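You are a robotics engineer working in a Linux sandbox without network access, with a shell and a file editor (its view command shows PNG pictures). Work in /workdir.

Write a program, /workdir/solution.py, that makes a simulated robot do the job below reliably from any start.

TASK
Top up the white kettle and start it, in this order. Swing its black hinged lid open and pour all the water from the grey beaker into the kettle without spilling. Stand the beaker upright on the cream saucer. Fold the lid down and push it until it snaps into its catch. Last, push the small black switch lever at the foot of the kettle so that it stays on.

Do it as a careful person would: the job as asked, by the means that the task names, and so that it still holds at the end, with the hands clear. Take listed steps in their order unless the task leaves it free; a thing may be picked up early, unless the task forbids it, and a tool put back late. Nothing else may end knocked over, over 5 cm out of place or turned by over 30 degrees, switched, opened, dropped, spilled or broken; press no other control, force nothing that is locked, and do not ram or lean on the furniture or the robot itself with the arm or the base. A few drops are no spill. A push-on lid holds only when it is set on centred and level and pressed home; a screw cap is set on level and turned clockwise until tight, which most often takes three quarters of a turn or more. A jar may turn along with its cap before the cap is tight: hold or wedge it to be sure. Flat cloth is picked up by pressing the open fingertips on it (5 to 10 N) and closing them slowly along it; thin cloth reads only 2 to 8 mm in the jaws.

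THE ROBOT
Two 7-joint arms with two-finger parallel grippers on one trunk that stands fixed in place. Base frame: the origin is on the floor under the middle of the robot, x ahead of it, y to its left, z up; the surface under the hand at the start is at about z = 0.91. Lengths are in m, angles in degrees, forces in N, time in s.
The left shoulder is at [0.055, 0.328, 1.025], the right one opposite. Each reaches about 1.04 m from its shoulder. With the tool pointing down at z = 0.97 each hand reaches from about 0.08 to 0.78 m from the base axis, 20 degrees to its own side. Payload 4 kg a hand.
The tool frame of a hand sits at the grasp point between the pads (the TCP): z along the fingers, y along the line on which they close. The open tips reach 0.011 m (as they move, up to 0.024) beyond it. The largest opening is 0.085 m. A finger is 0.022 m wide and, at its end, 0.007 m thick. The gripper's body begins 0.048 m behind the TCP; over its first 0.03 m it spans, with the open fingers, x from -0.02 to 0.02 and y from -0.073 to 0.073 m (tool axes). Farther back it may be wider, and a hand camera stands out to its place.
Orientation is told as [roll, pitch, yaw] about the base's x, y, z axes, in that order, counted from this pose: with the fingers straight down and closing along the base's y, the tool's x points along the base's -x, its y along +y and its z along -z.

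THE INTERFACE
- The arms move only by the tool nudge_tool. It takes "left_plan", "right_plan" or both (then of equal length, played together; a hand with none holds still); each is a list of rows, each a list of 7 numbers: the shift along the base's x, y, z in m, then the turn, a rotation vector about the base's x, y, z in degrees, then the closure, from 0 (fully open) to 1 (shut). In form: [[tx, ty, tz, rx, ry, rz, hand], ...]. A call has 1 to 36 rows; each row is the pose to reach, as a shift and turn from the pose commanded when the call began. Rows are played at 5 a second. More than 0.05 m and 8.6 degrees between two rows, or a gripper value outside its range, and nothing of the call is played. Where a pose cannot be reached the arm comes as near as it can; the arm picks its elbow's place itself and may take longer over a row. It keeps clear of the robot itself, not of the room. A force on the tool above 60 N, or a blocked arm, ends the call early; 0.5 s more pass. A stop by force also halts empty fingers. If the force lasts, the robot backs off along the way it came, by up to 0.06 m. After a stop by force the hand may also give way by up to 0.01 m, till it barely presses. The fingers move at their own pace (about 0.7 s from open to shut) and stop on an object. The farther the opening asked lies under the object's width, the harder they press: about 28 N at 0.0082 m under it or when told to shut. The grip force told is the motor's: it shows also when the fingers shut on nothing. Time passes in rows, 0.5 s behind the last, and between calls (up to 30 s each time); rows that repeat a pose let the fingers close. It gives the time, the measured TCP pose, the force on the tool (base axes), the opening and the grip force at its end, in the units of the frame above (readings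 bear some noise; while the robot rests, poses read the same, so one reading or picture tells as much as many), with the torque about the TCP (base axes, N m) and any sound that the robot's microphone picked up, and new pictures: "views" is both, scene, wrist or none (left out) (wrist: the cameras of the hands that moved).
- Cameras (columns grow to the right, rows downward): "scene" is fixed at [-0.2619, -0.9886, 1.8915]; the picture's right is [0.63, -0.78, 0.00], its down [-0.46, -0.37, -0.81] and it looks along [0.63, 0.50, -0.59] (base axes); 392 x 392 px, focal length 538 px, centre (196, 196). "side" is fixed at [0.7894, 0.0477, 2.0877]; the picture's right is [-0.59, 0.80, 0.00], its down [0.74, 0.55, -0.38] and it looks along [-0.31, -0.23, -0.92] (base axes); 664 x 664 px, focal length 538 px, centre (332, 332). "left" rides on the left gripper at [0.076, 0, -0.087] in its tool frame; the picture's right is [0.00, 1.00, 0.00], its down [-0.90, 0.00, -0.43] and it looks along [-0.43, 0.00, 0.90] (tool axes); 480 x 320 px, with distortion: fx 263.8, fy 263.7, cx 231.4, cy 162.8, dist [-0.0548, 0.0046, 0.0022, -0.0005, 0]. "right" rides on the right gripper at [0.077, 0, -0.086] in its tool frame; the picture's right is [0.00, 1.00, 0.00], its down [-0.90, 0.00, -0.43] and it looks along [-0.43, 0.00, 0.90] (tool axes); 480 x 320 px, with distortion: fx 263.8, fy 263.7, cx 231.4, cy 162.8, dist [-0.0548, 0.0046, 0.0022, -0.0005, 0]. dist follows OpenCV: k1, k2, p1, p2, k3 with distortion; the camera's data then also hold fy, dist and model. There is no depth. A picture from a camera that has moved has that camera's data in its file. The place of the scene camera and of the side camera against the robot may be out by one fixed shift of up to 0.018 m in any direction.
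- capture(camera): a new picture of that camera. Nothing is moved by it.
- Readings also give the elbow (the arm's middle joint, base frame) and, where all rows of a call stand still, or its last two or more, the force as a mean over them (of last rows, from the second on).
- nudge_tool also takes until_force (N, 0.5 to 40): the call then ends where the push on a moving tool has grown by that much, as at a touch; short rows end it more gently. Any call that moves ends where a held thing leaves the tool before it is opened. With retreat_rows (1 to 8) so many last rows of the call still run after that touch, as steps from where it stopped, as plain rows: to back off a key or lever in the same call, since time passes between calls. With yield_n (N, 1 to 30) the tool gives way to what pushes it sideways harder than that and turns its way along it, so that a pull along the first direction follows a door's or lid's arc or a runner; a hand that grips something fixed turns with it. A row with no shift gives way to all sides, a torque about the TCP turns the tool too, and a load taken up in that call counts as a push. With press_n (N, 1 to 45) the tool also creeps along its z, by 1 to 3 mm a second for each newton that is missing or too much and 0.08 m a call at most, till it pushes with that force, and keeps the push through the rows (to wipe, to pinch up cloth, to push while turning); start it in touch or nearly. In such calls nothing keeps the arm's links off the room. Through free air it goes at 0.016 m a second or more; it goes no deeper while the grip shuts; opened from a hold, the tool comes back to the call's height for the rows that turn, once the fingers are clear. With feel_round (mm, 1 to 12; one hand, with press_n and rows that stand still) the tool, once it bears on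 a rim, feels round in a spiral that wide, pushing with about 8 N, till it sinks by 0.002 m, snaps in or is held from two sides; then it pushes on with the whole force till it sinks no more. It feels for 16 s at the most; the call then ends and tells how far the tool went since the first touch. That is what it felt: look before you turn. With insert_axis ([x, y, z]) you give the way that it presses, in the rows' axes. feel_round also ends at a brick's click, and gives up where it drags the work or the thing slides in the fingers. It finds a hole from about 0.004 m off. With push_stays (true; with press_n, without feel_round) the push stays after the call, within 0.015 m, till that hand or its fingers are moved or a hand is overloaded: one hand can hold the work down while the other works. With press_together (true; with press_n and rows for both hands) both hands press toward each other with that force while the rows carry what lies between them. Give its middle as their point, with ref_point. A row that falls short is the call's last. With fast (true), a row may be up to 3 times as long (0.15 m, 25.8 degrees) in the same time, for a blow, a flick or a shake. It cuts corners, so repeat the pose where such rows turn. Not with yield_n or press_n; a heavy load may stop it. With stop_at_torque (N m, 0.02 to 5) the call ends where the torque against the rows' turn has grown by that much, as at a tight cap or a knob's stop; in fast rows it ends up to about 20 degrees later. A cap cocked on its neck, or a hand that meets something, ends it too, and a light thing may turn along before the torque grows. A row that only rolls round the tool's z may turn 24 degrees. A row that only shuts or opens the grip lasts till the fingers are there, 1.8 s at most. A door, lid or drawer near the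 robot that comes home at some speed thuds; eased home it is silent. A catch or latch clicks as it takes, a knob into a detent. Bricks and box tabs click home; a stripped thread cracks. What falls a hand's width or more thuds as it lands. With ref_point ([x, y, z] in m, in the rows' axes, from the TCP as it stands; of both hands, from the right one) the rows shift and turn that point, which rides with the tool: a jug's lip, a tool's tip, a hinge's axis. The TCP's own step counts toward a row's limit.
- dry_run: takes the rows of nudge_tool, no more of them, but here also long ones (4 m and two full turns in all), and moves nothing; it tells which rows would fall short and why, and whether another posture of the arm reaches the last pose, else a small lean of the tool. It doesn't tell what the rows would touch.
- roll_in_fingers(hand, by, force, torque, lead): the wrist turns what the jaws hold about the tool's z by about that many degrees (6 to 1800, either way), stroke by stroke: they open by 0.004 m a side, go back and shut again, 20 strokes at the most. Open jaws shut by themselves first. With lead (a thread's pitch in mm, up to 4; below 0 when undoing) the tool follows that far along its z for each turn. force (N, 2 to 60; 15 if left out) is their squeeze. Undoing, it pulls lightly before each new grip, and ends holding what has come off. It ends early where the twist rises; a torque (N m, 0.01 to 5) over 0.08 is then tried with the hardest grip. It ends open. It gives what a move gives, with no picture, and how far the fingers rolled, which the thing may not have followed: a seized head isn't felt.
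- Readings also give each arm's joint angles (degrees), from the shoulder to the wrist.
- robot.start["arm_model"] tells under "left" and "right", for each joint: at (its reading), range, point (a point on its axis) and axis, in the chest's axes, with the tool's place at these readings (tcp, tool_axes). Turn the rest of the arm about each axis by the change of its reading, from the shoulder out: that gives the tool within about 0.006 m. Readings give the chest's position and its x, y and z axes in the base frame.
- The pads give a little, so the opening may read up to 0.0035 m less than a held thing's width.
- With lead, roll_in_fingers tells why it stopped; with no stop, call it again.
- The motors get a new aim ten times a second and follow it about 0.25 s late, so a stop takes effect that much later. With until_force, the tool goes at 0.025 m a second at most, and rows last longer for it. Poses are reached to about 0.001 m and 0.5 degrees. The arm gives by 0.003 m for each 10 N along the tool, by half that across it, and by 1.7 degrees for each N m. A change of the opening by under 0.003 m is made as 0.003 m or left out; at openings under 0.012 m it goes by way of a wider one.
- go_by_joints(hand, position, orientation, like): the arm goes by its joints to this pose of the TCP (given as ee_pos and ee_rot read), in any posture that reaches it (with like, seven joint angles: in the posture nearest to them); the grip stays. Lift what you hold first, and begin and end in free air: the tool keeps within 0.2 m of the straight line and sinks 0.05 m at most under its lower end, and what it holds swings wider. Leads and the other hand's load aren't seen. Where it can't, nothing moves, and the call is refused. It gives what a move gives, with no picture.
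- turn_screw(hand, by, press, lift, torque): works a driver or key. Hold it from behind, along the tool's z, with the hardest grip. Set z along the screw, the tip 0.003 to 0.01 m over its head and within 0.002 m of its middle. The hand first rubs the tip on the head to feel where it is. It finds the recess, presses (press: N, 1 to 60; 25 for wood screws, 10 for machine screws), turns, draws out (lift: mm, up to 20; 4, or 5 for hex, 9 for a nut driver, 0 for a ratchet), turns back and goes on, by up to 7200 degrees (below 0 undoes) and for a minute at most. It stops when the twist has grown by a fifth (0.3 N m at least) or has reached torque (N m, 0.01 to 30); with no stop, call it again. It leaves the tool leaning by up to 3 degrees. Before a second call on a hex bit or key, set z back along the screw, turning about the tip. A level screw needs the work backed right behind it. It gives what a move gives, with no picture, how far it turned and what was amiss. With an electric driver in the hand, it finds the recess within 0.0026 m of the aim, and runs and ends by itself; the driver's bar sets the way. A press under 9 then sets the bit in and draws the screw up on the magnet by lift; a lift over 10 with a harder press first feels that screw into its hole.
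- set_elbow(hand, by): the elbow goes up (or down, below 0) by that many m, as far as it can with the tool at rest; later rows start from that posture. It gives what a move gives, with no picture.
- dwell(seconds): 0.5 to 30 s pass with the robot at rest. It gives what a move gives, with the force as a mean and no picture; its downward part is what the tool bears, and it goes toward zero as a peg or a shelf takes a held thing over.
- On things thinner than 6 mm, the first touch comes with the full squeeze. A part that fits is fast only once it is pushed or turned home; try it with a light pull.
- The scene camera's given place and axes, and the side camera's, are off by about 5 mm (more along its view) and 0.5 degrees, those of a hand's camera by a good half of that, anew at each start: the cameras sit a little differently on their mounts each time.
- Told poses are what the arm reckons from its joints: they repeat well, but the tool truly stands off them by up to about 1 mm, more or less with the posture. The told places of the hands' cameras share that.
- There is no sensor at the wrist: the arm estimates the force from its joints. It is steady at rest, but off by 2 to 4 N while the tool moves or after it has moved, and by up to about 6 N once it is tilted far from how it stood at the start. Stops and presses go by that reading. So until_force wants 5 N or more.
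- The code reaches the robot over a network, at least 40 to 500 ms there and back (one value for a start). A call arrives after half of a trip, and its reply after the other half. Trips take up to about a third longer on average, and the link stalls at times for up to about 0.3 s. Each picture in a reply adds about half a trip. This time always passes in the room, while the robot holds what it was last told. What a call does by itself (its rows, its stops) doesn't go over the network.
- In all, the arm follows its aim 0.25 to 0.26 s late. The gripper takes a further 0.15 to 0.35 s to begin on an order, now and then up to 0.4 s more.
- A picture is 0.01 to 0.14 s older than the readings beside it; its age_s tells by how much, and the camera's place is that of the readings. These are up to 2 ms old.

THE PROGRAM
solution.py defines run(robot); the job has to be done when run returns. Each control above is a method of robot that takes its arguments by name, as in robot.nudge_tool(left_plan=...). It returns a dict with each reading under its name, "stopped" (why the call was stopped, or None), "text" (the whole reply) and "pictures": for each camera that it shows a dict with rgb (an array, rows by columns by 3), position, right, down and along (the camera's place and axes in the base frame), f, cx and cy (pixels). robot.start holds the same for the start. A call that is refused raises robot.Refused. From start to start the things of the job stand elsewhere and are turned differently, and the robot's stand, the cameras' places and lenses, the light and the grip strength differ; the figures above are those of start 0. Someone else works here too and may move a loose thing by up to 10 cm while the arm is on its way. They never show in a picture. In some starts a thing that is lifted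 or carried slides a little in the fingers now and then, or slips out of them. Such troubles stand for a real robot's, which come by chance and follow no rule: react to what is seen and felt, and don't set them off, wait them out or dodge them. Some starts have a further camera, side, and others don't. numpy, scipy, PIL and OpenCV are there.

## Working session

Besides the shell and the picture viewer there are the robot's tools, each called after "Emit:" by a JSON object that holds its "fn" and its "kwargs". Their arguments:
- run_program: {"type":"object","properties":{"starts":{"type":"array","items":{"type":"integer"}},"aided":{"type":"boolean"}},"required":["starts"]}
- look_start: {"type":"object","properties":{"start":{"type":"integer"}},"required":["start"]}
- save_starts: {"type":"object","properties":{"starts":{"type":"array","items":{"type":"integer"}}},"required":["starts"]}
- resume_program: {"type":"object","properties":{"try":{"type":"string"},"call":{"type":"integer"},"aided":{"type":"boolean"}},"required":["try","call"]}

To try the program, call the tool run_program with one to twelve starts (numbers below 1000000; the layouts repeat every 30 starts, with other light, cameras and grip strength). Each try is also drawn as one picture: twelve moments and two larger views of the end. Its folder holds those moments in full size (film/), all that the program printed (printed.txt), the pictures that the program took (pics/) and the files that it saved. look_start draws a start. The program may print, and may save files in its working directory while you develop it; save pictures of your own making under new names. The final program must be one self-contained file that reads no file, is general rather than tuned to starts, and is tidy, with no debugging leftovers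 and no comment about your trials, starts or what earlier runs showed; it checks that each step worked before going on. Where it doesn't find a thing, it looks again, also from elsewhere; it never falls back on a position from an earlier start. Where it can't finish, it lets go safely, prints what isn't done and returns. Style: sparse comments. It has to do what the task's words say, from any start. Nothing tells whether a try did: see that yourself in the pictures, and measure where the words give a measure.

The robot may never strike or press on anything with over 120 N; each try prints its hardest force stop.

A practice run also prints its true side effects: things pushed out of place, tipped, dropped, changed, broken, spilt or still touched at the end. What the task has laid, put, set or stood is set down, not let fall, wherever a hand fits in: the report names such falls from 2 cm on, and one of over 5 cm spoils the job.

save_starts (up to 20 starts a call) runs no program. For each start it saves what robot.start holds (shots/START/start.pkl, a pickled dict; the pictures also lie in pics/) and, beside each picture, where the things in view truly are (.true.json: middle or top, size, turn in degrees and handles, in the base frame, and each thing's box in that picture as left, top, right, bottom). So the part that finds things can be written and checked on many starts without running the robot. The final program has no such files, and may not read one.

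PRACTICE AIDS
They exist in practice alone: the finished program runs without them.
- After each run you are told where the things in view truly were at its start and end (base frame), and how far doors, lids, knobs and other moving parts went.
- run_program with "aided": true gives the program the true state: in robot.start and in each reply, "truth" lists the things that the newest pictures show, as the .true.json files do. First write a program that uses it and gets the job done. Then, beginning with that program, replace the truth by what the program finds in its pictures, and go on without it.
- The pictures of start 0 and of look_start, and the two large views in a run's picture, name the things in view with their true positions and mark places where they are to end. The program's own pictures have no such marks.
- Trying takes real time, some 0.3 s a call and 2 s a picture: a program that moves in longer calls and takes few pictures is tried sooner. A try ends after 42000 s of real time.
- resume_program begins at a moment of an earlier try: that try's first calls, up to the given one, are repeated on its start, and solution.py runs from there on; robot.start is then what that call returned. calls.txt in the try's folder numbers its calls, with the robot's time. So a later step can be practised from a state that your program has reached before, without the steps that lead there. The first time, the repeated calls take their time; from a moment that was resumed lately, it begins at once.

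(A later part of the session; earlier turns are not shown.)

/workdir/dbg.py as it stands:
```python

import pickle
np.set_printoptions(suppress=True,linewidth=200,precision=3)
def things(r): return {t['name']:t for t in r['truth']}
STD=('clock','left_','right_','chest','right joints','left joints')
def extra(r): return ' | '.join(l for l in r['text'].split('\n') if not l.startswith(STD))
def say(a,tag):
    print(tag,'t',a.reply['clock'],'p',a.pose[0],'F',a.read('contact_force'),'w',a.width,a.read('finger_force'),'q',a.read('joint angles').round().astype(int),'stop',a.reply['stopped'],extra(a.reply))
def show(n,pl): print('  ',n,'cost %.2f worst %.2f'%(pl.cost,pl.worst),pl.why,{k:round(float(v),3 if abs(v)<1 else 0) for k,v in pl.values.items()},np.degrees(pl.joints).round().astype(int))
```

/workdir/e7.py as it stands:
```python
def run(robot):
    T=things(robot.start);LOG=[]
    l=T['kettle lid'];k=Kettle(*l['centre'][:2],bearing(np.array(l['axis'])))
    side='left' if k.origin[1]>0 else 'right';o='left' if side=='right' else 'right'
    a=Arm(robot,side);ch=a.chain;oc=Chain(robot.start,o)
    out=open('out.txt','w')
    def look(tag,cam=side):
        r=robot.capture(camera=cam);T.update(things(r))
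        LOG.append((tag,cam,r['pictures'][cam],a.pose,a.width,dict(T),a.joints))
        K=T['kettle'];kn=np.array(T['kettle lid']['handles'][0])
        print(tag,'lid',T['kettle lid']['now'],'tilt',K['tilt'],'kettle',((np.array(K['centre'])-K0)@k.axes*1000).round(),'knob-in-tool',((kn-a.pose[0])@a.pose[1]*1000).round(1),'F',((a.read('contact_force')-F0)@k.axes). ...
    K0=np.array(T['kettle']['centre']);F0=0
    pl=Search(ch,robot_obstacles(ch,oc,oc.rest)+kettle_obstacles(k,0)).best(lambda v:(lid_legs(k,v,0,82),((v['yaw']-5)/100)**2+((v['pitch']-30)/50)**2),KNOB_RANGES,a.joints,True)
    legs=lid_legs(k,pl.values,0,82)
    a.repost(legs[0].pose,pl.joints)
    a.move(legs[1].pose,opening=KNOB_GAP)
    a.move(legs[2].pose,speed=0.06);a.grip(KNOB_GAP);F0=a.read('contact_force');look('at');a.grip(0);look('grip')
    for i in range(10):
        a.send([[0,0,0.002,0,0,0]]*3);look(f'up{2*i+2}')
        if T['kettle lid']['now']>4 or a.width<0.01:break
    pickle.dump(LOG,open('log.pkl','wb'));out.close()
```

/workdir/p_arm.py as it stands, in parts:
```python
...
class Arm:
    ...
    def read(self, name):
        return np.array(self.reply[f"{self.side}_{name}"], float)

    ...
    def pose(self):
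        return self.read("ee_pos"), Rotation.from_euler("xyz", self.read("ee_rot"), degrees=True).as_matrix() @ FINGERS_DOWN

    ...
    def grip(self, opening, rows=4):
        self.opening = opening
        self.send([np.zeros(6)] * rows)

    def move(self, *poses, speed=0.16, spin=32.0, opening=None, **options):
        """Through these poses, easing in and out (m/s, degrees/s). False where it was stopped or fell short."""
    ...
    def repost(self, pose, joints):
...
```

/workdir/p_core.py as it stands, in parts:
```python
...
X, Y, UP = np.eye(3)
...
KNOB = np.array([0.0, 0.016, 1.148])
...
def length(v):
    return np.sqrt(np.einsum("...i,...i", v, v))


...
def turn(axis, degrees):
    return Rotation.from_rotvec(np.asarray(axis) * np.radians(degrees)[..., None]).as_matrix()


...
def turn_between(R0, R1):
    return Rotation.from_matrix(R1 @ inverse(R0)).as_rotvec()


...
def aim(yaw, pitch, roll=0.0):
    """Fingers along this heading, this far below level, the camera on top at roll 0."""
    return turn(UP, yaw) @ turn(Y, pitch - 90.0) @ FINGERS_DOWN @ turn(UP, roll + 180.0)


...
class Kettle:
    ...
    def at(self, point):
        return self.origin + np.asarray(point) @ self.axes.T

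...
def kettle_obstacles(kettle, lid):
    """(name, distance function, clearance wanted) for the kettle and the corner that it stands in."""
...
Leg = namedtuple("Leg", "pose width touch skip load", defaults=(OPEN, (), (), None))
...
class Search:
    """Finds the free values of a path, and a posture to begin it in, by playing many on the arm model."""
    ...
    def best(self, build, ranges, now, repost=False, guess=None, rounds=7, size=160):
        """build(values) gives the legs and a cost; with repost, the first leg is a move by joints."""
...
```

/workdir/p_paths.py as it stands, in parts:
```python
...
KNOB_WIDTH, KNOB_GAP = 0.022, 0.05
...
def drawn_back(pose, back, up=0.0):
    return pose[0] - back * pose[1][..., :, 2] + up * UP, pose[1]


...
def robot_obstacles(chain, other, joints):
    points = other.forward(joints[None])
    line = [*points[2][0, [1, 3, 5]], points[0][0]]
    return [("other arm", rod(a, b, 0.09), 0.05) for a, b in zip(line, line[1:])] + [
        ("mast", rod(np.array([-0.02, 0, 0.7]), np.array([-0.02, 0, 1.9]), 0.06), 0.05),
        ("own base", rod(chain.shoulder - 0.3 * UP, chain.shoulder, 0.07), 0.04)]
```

Emit:
{"fn": "run_program", "kwargs": {"starts": [1,3,24], "aided": true}}

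```text
start 1: the program ran to its end; ended at 35 s after 23 calls; force stops 0; side effects: kettle lid is still touched; picture: runs/011_start1/film.png
truly, at the start (base frame, m): kettle lid middle [0.796, -0.492, 1.125], turned to -0.0 degrees (shut 0.0, open 82.0); ceramic beaker middle [0.59, -0.443, 0.958], turned -58.0 degrees; kettle middle [0.775, -0.512, 1.024], turned -135.0 degrees; saucer middle [0.603, -0.227, 0.92], turned 55.0 degrees; kettle switch middle [0.69, -0.46, 0.948], turned to 0.0 degrees (shut 0.0, open 14.0); handkerchief middle [0.349, 0.467, 0.88], its own corners [[0.355, 0.331, 0.88], [0.483, 0.468, 0.88], [0.345, 0.596, 0.881], [0.218, 0.459, 0.881]], 100% lying open; linen napkin middle [0.548, 0.265, 0.88], its own corners [[0.548, 0.067, 0.88], [0.746, 0.265, 0.88], [0.548, 0.463, 0.88], [0.35, 0.265, 0.88]], 100% lying open; ironing board middle [0.562, 0.251, 0.439], turned 135.0 degrees; top drawer middle [0.589, -0.423, 0.78], slid to 0.0 (shut 0.0, open 0.475)
truly, at the end (base frame, m): kettle lid middle [0.8, -0.488, 1.129], turned to 0.1 degrees (shut 0.0, open 82.0); ceramic beaker middle [0.59, -0.443, 0.958], turned -58.0 degrees; kettle middle [0.784, -0.502, 1.027], turned -137.0 degrees; saucer middle [0.603, -0.227, 0.92], turned 55.0 degrees; kettle switch middle [0.705, -0.445, 0.949], turned to 0.0 degrees (shut 0.0, open 14.0); kettle plug middle [0.967, -0.571, 1.1], turned -135.0 degrees; lid middle [0.686, -0.686, 1.12], turned -135.0 degrees; kettle base middle [0.798, -0.489, 0.921], turned -135.0 degrees; kettle cord middle [0.929, -0.557, 0.961]; handkerchief middle [0.349, 0.467, 0.88], its own corners [[0.355, 0.331, 0.88], [0.483, 0.468, 0.88], [0.345, 0.596, 0.881], [0.218, 0.459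, 0.881]], 100% lying open; water bottle middle [0.686, -0.686, 1.016], turned -135.0 degrees; tea box middle [0.791, -0.516, 1.473], turned -135.0 degrees; linen napkin middle [0.548, 0.265, 0.88], its own corners [[0.548, 0.067, 0.88], [0.746, 0.265, 0.88], [0.548, 0.463, 0.88], [0.35, 0.265, 0.88]], 100% lying open; tea box middle [0.89, -0.417, 1.473], turned -134.0 degrees; tea box middle [0.691, -0.617, 1.473], turned -138.0 degrees; ceramic beaker middle [0.97, -0.463, 1.486], turned -136.0 degrees
truly, parts that move: kettle lid turns from 0 (shut) to 82 (open) degrees: -0 at the start, -0 to 0.1 on the way, 0.1 at the end; kettle switch turns from 0 (shut) to 14 (open) degrees: 0 at the start, 0 to 0 on the way, 0 at the end; top drawer slides from 0 (shut) to 475 (open) mm: 0 at the start, 0 to 0 on the way, 0 at the end

start 3: the program ran to its end; ended at 33 s after 23 calls; force stops 0; side effects: kettle lid is still touched; picture: runs/011_start3/film.png
truly, at the start (base frame, m): kettle lid middle [0.76, -0.527, 1.125], turned to -0.0 degrees (shut 0.0, open 82.0); ceramic beaker middle [0.4, -0.373, 0.958], turned 15.0 degrees; kettle middle [0.74, -0.547, 1.024], turned -135.0 degrees; saucer middle [0.554, -0.238, 0.92], turned 40.0 degrees; kettle switch middle [0.655, -0.496, 0.948], turned to 0.0 degrees (shut 0.0, open 14.0); handkerchief middle [0.314, 0.431, 0.88], its own corners [[0.32, 0.295, 0.88], [0.447, 0.433, 0.88], [0.31, 0.561, 0.881], [0.183, 0.424, 0.881]], 100% lying open; linen napkin middle [0.513, 0.23, 0.88], its own corners [[0.513, 0.032, 0.88], [0.711, 0.23, 0.88], [0.513, 0.428, 0.88], [0.315, 0.23, 0.88]], 100% lying open; ironing board middle [0.527, 0.216, 0.439], turned 135.0 degrees; top drawer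 middle [0.554, -0.459, 0.78], slid to 0.0 (shut 0.0, open 0.475); iron plug middle [0.805, 0.239, 1.08], turned -45.0 degrees
truly, at the end (base frame, m): kettle lid middle [0.766, -0.522, 1.13], turned to -0.0 degrees (shut 0.0, open 82.0); ceramic beaker middle [0.4, -0.373, 0.958], turned 15.0 degrees; kettle middle [0.752, -0.537, 1.027], turned -135.0 degrees; saucer middle [0.554, -0.238, 0.92], turned 40.0 degrees; kettle switch middle [0.671, -0.481, 0.949], turned to 0.0 degrees (shut 0.0, open 14.0); kettle plug middle [0.932, -0.607, 1.1], turned -135.0 degrees; lid middle [0.651, -0.721, 1.12], turned -135.0 degrees; kettle base middle [0.762, -0.525, 0.921], turned -135.0 degrees; kettle cord middle [0.894, -0.592, 0.961]; handkerchief middle [0.314, 0.431, 0.88], its own corners [[0.32, 0.295, 0.88], [0.447, 0.433, 0.88], [0.31, 0.561, 0.881], [0.183, 0.424, 0.881]], 100% lying open; water bottle middle [0.651, -0.721, 1.016], turned -135.0 degrees; linen napkin middle [0.513, 0.23, 0.88], its own corners [[0.513, 0.032, 0.88], [0.711, 0.23, 0.88], [0.513, 0.428, 0.88], [0.315, 0.23, 0.88]], 100% lying open; tea box middle [0.756, -0.552, 1.473], turned -135.0 degrees; tea box middle [0.855, -0.452, 1.473], turned -134.0 degrees; ceramic beaker middle [0.934, -0.498, 1.486], turned -136.0 degrees; tea box middle [0.655, -0.652, 1.473], turned -138.0 degrees
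truly, parts that move: kettle lid turns from 0 (shut) to 82 (open) degrees: -0 at the start, -0 to 0.1 on the way, -0 at the end; kettle switch turns from 0 (shut) to 14 (open) degrees: 0 at the start, 0 to 0 on the way, 0 at the end; top drawer slides from 0 (shut) to 475 (open) mm: 0 at the start, 0 to 0 on the way, 0 at the end

start 24: the program ran to its end; ended at 40 s after 23 calls; force stops 0; side effects: kettle lid is still touched; picture: runs/011_start24/film.png
truly, at the start (base frame, m): kettle lid middle [0.796, -0.492, 1.125], turned to -0.0 degrees (shut 0.0, open 82.0); ceramic beaker middle [0.536, -0.3, 0.958], turned 136.0 degrees; kettle middle [0.775, -0.512, 1.024], turned -135.0 degrees; saucer middle [0.679, -0.352, 0.92], turned 44.0 degrees; kettle switch middle [0.69, -0.46, 0.948], turned to 0.0 degrees (shut 0.0, open 14.0); handkerchief middle [0.349, 0.467, 0.88], its own corners [[0.355, 0.331, 0.88], [0.483, 0.468, 0.88], [0.345, 0.596, 0.881], [0.218, 0.459, 0.881]], 100% lying open; linen napkin middle [0.548, 0.265, 0.88], its own corners [[0.548, 0.067, 0.88], [0.746, 0.265, 0.88], [0.548, 0.463, 0.88], [0.35, 0.265, 0.88]], 100% lying open; ironing board middle [0.562, 0.251, 0.439], turned 135.0 degrees; top drawer middle [0.589, -0.423, 0.78], slid to 0.0 (shut 0.0, open 0.475)
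truly, at the end (base frame, m): kettle lid middle [0.801, -0.488, 1.13], turned to -0.0 degrees (shut 0.0, open 82.0); ceramic beaker middle [0.536, -0.3, 0.958], turned 136.0 degrees; kettle middle [0.787, -0.501, 1.027], turned -135.0 degrees; saucer middle [0.679, -0.352, 0.92], turned 44.0 degrees; kettle switch middle [0.707, -0.446, 0.949], turned to 0.0 degrees (shut 0.0, open 14.0); kettle plug middle [0.967, -0.571, 1.1], turned -135.0 degrees; lid middle [0.686, -0.686, 1.12], turned -135.0 degrees; kettle base middle [0.798, -0.489, 0.921], turned -135.0 degrees; kettle cord middle [0.929, -0.557, 0.961]; handkerchief middle [0.349, 0.467, 0.88], its own corners [[0.355, 0.331, 0.88], [0.483, 0.468, 0.88], [0.345, 0.596, 0.881], [0.218, 0.459, 0.881]], 100% lying open; water bottle middle [0.686, -0.686, 1.016], turned -135.0 degrees; tea box middle [0.791, -0.516, 1.473], turned -135.0 degrees; linen napkin middle [0.548, 0.265, 0.88], its own corners [[0.548, 0.067, 0.88], [0.746, 0.265, 0.88], [0.548, 0.463, 0.88], [0.35, 0.265, 0.88]], 100% lying open; tea box middle [0.89, -0.417, 1.473], turned -134.0 degrees; tea box middle [0.691, -0.617, 1.473], turned -138.0 degrees; ironing board middle [0.562, 0.251, 0.439], turned 135.0 degrees
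truly, parts that move: kettle lid turns from 0 (shut) to 82 (open) degrees: -0 at the start, -0 to 0.1 on the way, -0 at the end; kettle switch turns from 0 (shut) to 14 (open) degrees: 0 at the start, 0 to 0 on the way, 0 at the end; top drawer slides from 0 (shut) to 475 (open) mm: 0 at the start, 0 to 0 on the way, 0 at the end
```

```bash
cd /workdir; for d in runs/011_*; do echo $d; cat $d/out.txt; done
```

```text
runs/011_start1
at lid -0.0 tilt 0 kettle [0. 0. 0.] knob-in-tool [-4.6 -0.9 14.3] F [0. 0. 0.] M [ 0.11 -0.61  0.16] w 0.0499 0.1 
grip lid 0.0 tilt 0 kettle [-1.  1.  0.] knob-in-tool [-4.6  0.5 14.6] F [1.8 1.8 0.5] M [ 0.32 -0.63  0.33] w 0.0235 22.8 
0,3,2 [0. 0. 0.] lid 0.0 tilt 0 kettle [-1.  1.  0.] knob-in-tool [-4.7  0.6 14.6] F [-0.5 -2.6 -4.2] M [ 0.35 -0.59  0.3 ] w 0.0235 23.1 
3,4,3 [0. 2. 1.] lid 0.1 tilt 0 kettle [-1.  3.  0.] knob-in-tool [-5.   0.6 15.1] F [-1.4 -1.6 -9.4] M [ 0.11 -0.74 -0.19] w 0.0235 22.7 
6,4,3 [0. 3. 6.] lid 0.1 tilt 4 kettle [-0. 14.  2.] knob-in-tool [-4.6  0.3 14.8] F [ -1.6   0.7 -12.1] M [ 0.28 -0.47 -0.02] w 0.0235 22.7 
9,5,4 [-0.  3.  6.] lid 0.1 tilt 4 kettle [-1. 13.  3.] knob-in-tool [-4.8  0.7 15. ] F [ 1.8  1.3 -8.5] M [ 0.03 -0.27 -0.03] w 0.0235 23.3 
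12,5,4 [-0.  2.  7.] lid 0.0 tilt 4 kettle [-1. 13.  3.] knob-in-tool [-5.3  0.9 15.5] F [ 0.5  2.9 -3.6] M [ 0.05 -0.6   0.1 ] w 0.0235 22.5 
15,6,4 [-0.  1.  7.] lid 0.0 tilt 4 kettle [-1. 13.  3.] knob-in-tool [-5.4  0.8 14.8] F [2.  5.1 0. ] M [-0.02 -0.29 -0.02] w 0.0232 22.9 
18,7,4 [0. 0. 6.] lid 0.0 tilt 4 kettle [-1. 13.  3.] knob-in-tool [-4.9  0.7 15.1] F [-1.1  3.4 -2. ] M [ 0.05 -0.76 -0.21] w 0.0232 22.9 
22,8,4 [ 0. -1.  6.] lid 0.1 tilt 4 kettle [-1. 13.  3.] knob-in-tool [-4.9  0.5 15.2] F [-0.6  0.6 -5.9] M [ 0.23 -0.72  0.24] w 0.0229 23.0 
runs/011_start24
at lid -0.0 tilt 0 kettle [0. 0. 0.] knob-in-tool [-4.9 -0.2 14.2] F [0. 0. 0.] M [0.13 0.22 0.23] w 0.0504 0.1 
grip lid -0.0 tilt 0 kettle [0. 0. 0.] knob-in-tool [-4.9 -0.5 14.2] F [-0.1 -1.   0.3] M [0.15 0.22 0.26] w 0.0236 24.6 
0,3,2 [0. 0. 0.] lid 0.0 tilt 0 kettle [-1.  1.  0.] knob-in-tool [-5.  -0.1 14.3] F [-2.7 -3.1 -3.3] M [0.23 0.28 0.16] w 0.0236 24.9 
3,4,3 [1. 2. 1.] lid 0.1 tilt 0 kettle [-0.  1.  1.] knob-in-tool [-5.1 -0.5 14.4] F [-1.6 -4.2 -6.6] M [0.06 0.21 0.12] w 0.0236 24.6 
6,4,3 [0. 2. 2.] lid 0.1 tilt 1 kettle [-1.  2.  1.] knob-in-tool [-6.1 -0.4 14.5] F [-0.2 -4.  -9.1] M [0.16 0.08 0.22] w 0.0236 24.9 
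9,5,4 [-1.  6.  6.] lid 0.1 tilt 2 kettle [ 1. 13.  4.] knob-in-tool [-4.5 -0.3 15.5] F [  0.5  -1.2 -13.7] M [0.44 0.18 0.2 ] w 0.0236 24.1 
12,5,4 [ 0.  1. 10.] lid 0.1 tilt 5 kettle [ 1. 16.  3.] knob-in-tool [-7.5 -0.3 16.1] F [ 1.3  1.1 -6.4] M [0.18 0.17 0.14] w 0.0236 24.6 
15,6,4 [-1.  3.  9.] lid 0.0 tilt 5 kettle [-0. 17.  3.] knob-in-tool [-6.5 -0.7 15.6] F [1.  2.8 1.3] M [0.04 0.16 0.26] w 0.0232 24.7 
18,7,4 [-1.  1.  8.] lid -0.0 tilt 5 kettle [ 1. 17.  3.] knob-in-tool [-6.1 -0.6 15.7] F [1.  4.  3.3] M [0.19 0.23 0.19] w 0.0232 24.6 
22,8,4 [ 0. -1.  8.] lid -0.0 tilt 5 kettle [ 1. 16.  3.] knob-in-tool [-5.9 -0.2 15.3] F [0.6 3.7 3.6] M [0.13 0.12 0.27] w 0.0228 24.3 
runs/011_start3
at lid -0.0 tilt 0 kettle [0. 0. 0.] knob-in-tool [-3.7  0.5 14.7] F [0. 0. 0.] M [ 0.   -0.16 -0.13] w 0.05 0.1 
grip lid -0.0 tilt 0 kettle [0. 0. 0.] knob-in-tool [-3.7  0.1 15. ] F [ 0.2 -0.5 -0.5] M [-0.1  -0.13 -0.22] w 0.0235 21.9 
0,3,2 [0. 0. 0.] lid 0.0 tilt 0 kettle [0. 0. 0.] knob-in-tool [-4.  -0.5 14.4] F [-1.  -2.5 -4.3] M [-0.05 -0.15 -0.2 ] w 0.0235 22.1 
3,4,3 [1. 1. 1.] lid 0.1 tilt 0 kettle [-0.  1.  1.] knob-in-tool [-3.7 -0.2 15.1] F [-0.1 -2.6 -6.1] M [-0.28  0.01 -0.37] w 0.0235 21.7 
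6,4,3 [0. 3. 3.] lid 0.1 tilt 1 kettle [-1.  3.  2.] knob-in-tool [-4.8 -0.7 16.2] F [ 0.2 -3.5 -8.3] M [-0.11 -0.09 -0.36] w 0.0235 21.7 
9,5,4 [0. 5. 7.] lid 0.1 tilt 2 kettle [ 1. 12.  3.] knob-in-tool [-5.1 -0.7 16.5] F [  1.2  -0.2 -13.6] M [ 0.28  0.06 -0.26] w 0.0235 21.9 
12,5,4 [0. 2. 9.] lid 0.1 tilt 5 kettle [ 1. 16.  3.] knob-in-tool [-5.5 -0.5 16.6] F [ 1.6  2.1 -8.4] M [-0.17 -0.06 -0.39] w 0.0235 22.0 
15,6,4 [-1.  2.  9.] lid 0.0 tilt 5 kettle [ 1. 16.  3.] knob-in-tool [-5.6 -1.  16. ] F [ 2.3  3.6 -1. ] M [-0.18 -0.27 -0.19] w 0.0231 21.7 
18,7,4 [-0.  1.  8.] lid -0.0 tilt 5 kettle [ 1. 16.  3.] knob-in-tool [-5.5 -0.9 16. ] F [0.2 5.2 1.8] M [-0.09 -0.28 -0.3 ] w 0.0231 21.8 
22,8,4 [0. 0. 7.] lid -0.0 tilt 5 kettle [ 1. 16.  3.] knob-in-tool [-5.3 -0.5 15.8] F [2.2 4.5 2.2] M [-0.04 -0.21 -0.26] w 0.0228 21.9 
```

```bash
cd /workdir && python - <<'EOF'
s=open('e7.py').read()
s=s[:s.index("    pl=Search(")]+'''    PSI=60 if side=='right' else 38
    R=aim(k.yaw+PSI,-2);G=k.at(KNOB+0.003*UP)-R@[0,0,0.011],R
    legs=[Leg(drawn_back(G,0.1,0.07)),Leg(drawn_back(G,0,0.025),KNOB_GAP,skip=('lid','body','handle'))]
    pl=Search(ch,robot_obstacles(ch,oc,oc.rest)+kettle_obstacles(k,0)).best(lambda v:(legs,0),{},a.joints,True);show('pry',pl)
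    a.repost(legs[0].pose,pl.joints);look('far')
    a.move(legs[1].pose,opening=0.04);a.grip(0.04);F0=a.read('contact_force');look('over')
    a.move(drawn_back(G,0,-0.01),speed=0.01,until_force=8);look(f'down {((a.pose[0]-G[0])@k.axes*1000).round(1)}');look('side','side');look('scene','scene')
    a.grip(0);look('grip')
    G=a.pose;N=G[0]+G[1]@[-0.02,0,-0.05]
    for th,dz in ((0,-2),(2,-2),(4,-2),(6,-2),(8,-2),(10,-2),(12,-2)):
        S=turn(-G[1][:,1]*np.sign(np.cross(G[1][:,2],UP)@-G[1][:,1]),th)
        a.move((N+S@(G[0]-N)+dz/1000*UP,S@G[1]),speed=0.02,spin=15);look(f'{th},{dz} {((a.pose[0]-G[0])@k.axes*1000).round()} {np.degrees(length(turn_between(G[1],a.pose[1]))):.1f}')
        if T['kettle lid']['now']>2 or a.width<0.01 or T['kettle']['tilt']>4:break
    look('side','side')
    pickle.dump(LOG,open('log.pkl','wb'));out.close()
'''
open('e9.py','w').write(s)
EOF
cat p_core.py p_paths.py p_arm.py dbg.py e9.py > solution.py
```

```text
(no output)
```

Emit:
{"fn": "run_program", "kwargs": {"starts": [1,17], "aided": true}}

```text
start 1: the program ran to its end; ended at 30 s after 20 calls; force stops 0; side effects: kettle lid is still touched; picture: runs/012_start1/film.png
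truly, at the start (base frame, m): kettle lid middle [0.796, -0.492, 1.125], turned to -0.0 degrees (shut 0.0, open 82.0); ceramic beaker middle [0.59, -0.443, 0.958], turned -58.0 degrees; kettle middle [0.775, -0.512, 1.024], turned -135.0 degrees; saucer middle [0.603, -0.227, 0.92], turned 55.0 degrees; kettle switch middle [0.69, -0.46, 0.948], turned to 0.0 degrees (shut 0.0, open 14.0); handkerchief middle [0.349, 0.467, 0.88], its own corners [[0.355, 0.331, 0.88], [0.483, 0.468, 0.88], [0.345, 0.596, 0.881], [0.218, 0.459, 0.881]], 100% lying open; linen napkin middle [0.548, 0.265, 0.88], its own corners [[0.548, 0.067, 0.88], [0.746, 0.265, 0.88], [0.548, 0.463, 0.88], [0.35, 0.265, 0.88]], 100% lying open; ironing board middle [0.562, 0.251, 0.439], turned 135.0 degrees; top drawer middle [0.589, -0.423, 0.78], slid to 0.0 (shut 0.0, open 0.475)
truly, at the end (base frame, m): kettle lid middle [0.795, -0.491, 1.13], turned to 5.2 degrees (shut 0.0, open 82.0); ceramic beaker middle [0.59, -0.443, 0.958], turned -58.0 degrees; kettle middle [0.775, -0.511, 1.024], turned -134.0 degrees; saucer middle [0.603, -0.227, 0.92], turned 55.0 degrees; kettle switch middle [0.69, -0.461, 0.948], turned to 0.0 degrees (shut 0.0, open 14.0); kettle plug middle [0.967, -0.571, 1.1], turned -135.0 degrees; lid middle [0.686, -0.686, 1.12], turned -135.0 degrees; kettle base middle [0.798, -0.489, 0.921], turned -135.0 degrees; kettle cord middle [0.929, -0.557, 0.961]; water bottle middle [0.686, -0.686, 1.016], turned -135.0 degrees; handkerchief middle [0.349, 0.467, 0.88], its own corners [[0.355, 0.331, 0.88], [0.483, 0.468, 0.88], [0.345, 0.596, 0.881], [0.218, 0.459, 0.881]], 100% lying open; linen napkin middle [0.548, 0.265, 0.88], its own corners [[0.548, 0.067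, 0.88], [0.746, 0.265, 0.88], [0.548, 0.463, 0.88], [0.35, 0.265, 0.88]], 100% lying open; tea box middle [0.791, -0.516, 1.473], turned -135.0 degrees; tea box middle [0.89, -0.417, 1.473], turned -134.0 degrees; tea box middle [0.691, -0.617, 1.473], turned -138.0 degrees; ceramic beaker middle [0.97, -0.463, 1.486], turned -136.0 degrees
truly, parts that move: kettle lid turns from 0 (shut) to 82 (open) degrees: -0 at the start, -0 to 5.3 on the way, 5.2 at the end; kettle switch turns from 0 (shut) to 14 (open) degrees: 0 at the start, 0 to 0 on the way, 0 at the end; top drawer slides from 0 (shut) to 475 (open) mm: 0 at the start, 0 to 0 on the way, 0 at the end
   pry cost 0.02 worst 1.00 swing {} [ -72   88 -121  102  115   32  -29]

start 17: the program ran to its end; ended at 21 s after 20 calls; force stops 0; side effects: kettle lid is still touched; picture: runs/012_start17/film.png
truly, at the start (base frame, m): kettle lid middle [0.96, 0.265, 1.125], turned to -0.0 degrees (shut 0.0, open 82.0); ceramic beaker middle [0.776, 0.032, 0.958], turned -161.0 degrees; kettle middle [0.96, 0.237, 1.024], turned -90.0 degrees; saucer middle [0.635, 0.232, 0.92], turned -110.0 degrees; kettle switch middle [0.863, 0.213, 0.948], turned to 0.0 degrees (shut 0.0, open 14.0); linen napkin middle [0.25, 0.625, 0.88], its own corners [[0.39, 0.485, 0.88], [0.39, 0.765, 0.88], [0.11, 0.765, 0.88], [0.11, 0.485, 0.88]], 100% lying open; iron heat dial middle [0.635, 0.625, 0.958], turned to 0.0 degrees (shut 0.0, open 270.0); ironing board middle [0.27, 0.625, 0.439], turned 180.0 degrees
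truly, at the end (base frame, m): kettle lid middle [0.96, 0.265, 1.129], turned to 4.3 degrees (shut 0.0, open 82.0); ceramic beaker middle [0.776, 0.032, 0.958], turned -161.0 degrees; kettle middle [0.96, 0.237, 1.024], turned -90.0 degrees; saucer middle [0.635, 0.232, 0.92], turned -110.0 degrees; kettle switch middle [0.863, 0.213, 0.948], turned to 0.0 degrees (shut 0.0, open 14.0); kettle plug middle [1.138, 0.33, 1.1], turned -90.0 degrees; lid middle [1.02, 0.05, 1.12], turned -90.0 degrees; kettle base middle [0.96, 0.268, 0.922], turned -90.0 degrees; kettle cord middle [1.101, 0.313, 0.961]; water bottle middle [1.02, 0.05, 1.016], turned -90.0 degrees; tea box middle [0.974, 0.244, 1.473], turned -90.0 degrees; tea box middle [0.975, 0.385, 1.473], turned -89.0 degrees; tea box middle [0.974, 0.102, 1.473], turned -93.0 degrees; top drawer middle [0.766, 0.167, 0.78], slid to 0.0 (shut 0.0, open 0.475); tea box middle [0.974, -0.04, 1.473], turned -91.0 degrees
truly, parts that move: kettle lid turns from 0 (shut) to 82 (open) degrees: -0 at the start, -0 to 4.3 on the way, 4.3 at the end; kettle switch turns from 0 (shut) to 14 (open) degrees: 0 at the start, 0 to 0 on the way, 0 at the end; iron heat dial turns from 0 (shut) to 270 (open) degrees: 0 at the start, 0 to 0 on the way, 0 at the end; top drawer slides from 0 (shut) to 475 (open) mm: 0 at the start, 0 to 0 on the way, 0 at the end
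   pry cost 0.01 worst 1.00 mast {} [-134  -65 -111   47   31   41  -88]
```

```bash
cd /workdir; for d in runs/012_*; do echo $d; cat $d/out.txt; done
```

```text
runs/012_start1
far lid -0.0 tilt 0 kettle [0. 0. 0.] knob-in-tool [-73.2  -0.6 108.4] F [-1.8 -5.7 -1.6] M [ 0.09  0.09 -0.13] w 0.0853 0.1 
over lid -0.0 tilt 0 kettle [0. 0. 0.] knob-in-tool [-27.6  -0.9   9.8] F [0. 0. 0.] M [-0.11  0.32 -0.45] w 0.0403 0.1 
down [-0.8 -0.  -2.1] lid -0.0 tilt 0 kettle [0. 0. 0.] knob-in-tool [-0.9 -0.1 11.3] F [ 1.3 -0.9  0.2] M [-0.23  0.15 -0.19] w 0.0403 0.0 stopped in row 19 (right hand): the force on the tool change
side lid -0.0 tilt 0 kettle [0. 0. 0.] knob-in-tool [-0.9 -0.1 11.3] F [ 1.3 -0.9  0.2] M [-0.23  0.15 -0.19] w 0.0403 0.0 stopped in row 19 (right hand): the force on the tool change
scene lid -0.0 tilt 0 kettle [0. 0. 0.] knob-in-tool [-0.9 -0.1 11.3] F [ 1.3 -0.9  0.2] M [-0.23  0.15 -0.19] w 0.0403 0.0 stopped in row 19 (right hand): the force on the tool change
grip lid 0.0 tilt 0 kettle [0. 0. 0.] knob-in-tool [-0.9 -0.4 11.4] F [ 1.4 -1.6  0.9] M [-0.23  0.26 -0.43] w 0.0235 22.8 
0,-2 [ 0.  0. -0.] 0.1 lid -0.0 tilt 0 kettle [0. 0. 0.] knob-in-tool [-0.8 -0.4 11.4] F [ 2.2 -0.9  3.4] M [-0.3   0.33 -0.45] w 0.0235 22.8 
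2,-2 [-0. -0.  0.] 0.7 lid 0.1 tilt 0 kettle [-1.  1.  0.] knob-in-tool [-1.  -0.5 10.6] F [ 2.8 -1.1  5.1] M [-1.39  0.59 -0.11] w 0.0235 23.1 
4,-2 [-1. -2.  2.] 3.1 lid 0.2 tilt 1 kettle [0. 0. 0.] knob-in-tool [-2.7 -0.3 11.6] F [ 2.5 -2.9  7.5] M [-1.9   0.83 -0.05] w 0.0235 22.8 
6,-2 [-1. -2.  7.] 7.4 lid 5.3 tilt 0 kettle [-1.  1.  0.] knob-in-tool [-2.9 -0.  11.7] F [ 1.8 -5.4 10. ] M [-0.86  0.82 -0.37] w 0.0235 22.5 
side lid 5.3 tilt 0 kettle [-1.  1.  0.] knob-in-tool [-2.9 -0.  11.7] F [ 1.8 -5.4 10. ] M [-0.86  0.82 -0.37] w 0.0235 22.5 
runs/012_start17
far lid -0.0 tilt 0 kettle [0. 0. 0.] knob-in-tool [-72.7  -0.7 108.5] F [ 6.6 -1.4  0.4] M [ 0.37 -0.05  0.62] w 0.0851 0.1 
over lid -0.0 tilt 0 kettle [0. 0. 0.] knob-in-tool [-28.4   0.7   9.7] F [0. 0. 0.] M [0.11 0.11 0.55] w 0.0399 0.0 
down [-0.3 -0.2 -3.4] lid -0.0 tilt 0 kettle [0. 0. 0.] knob-in-tool [ 0.4  0.1 11.4] F [2.3 2.  6.4] M [0.1  0.   0.43] w 0.0399 0.2 
side lid -0.0 tilt 0 kettle [0. 0. 0.] knob-in-tool [ 0.4  0.1 11.4] F [2.3 2.  6.4] M [0.1  0.   0.43] w 0.0399 0.2 
scene lid -0.0 tilt 0 kettle [0. 0. 0.] knob-in-tool [ 0.4  0.1 11.4] F [2.3 2.  6.4] M [0.1  0.   0.43] w 0.0399 0.2 
grip lid -0.0 tilt 0 kettle [0. 0. 0.] knob-in-tool [ 0.5  0.1 13. ] F [-1.4 -0.2  6.1] M [0.03 0.07 0.88] w 0.0236 33.2 
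0,-2 [0. 0. 0.] 0.1 lid -0.0 tilt 0 kettle [0. 0. 0.] knob-in-tool [ 0.5  0.1 12.9] F [-3.2  0.1  7.8] M [0.01 0.11 0.93] w 0.0236 32.7 
2,-2 [-0.  0.  0.] 0.5 lid 0.0 tilt 0 kettle [0. 0. 0.] knob-in-tool [ 0.5  0.5 13. ] F [1.6 1.3 8.9] M [-0.5   0.84  0.38] w 0.0236 32.5 
4,-2 [-2. -4.  2.] 2.5 lid 0.1 tilt 1 kettle [-1. -2.  1.] knob-in-tool [ 0.2  0.4 13.1] F [-1.2  0.8  7.8] M [-0.61  1.12  0.25] w 0.0236 33.0 
6,-2 [-2. -2.  7.] 6.3 lid 4.3 tilt 0 kettle [0. 0. 0.] knob-in-tool [-2.   0.3 13.6] F [-1.3  0.3 13.4] M [-0.48  1.72  0.37] w 0.0236 32.9 
side lid 4.3 tilt 0 kettle [0. 0. 0.] knob-in-tool [-2.   0.3 13.6] F [-1.3  0.3 13.4] M [-0.48  1.72  0.37] w 0.0236 32.9 
```

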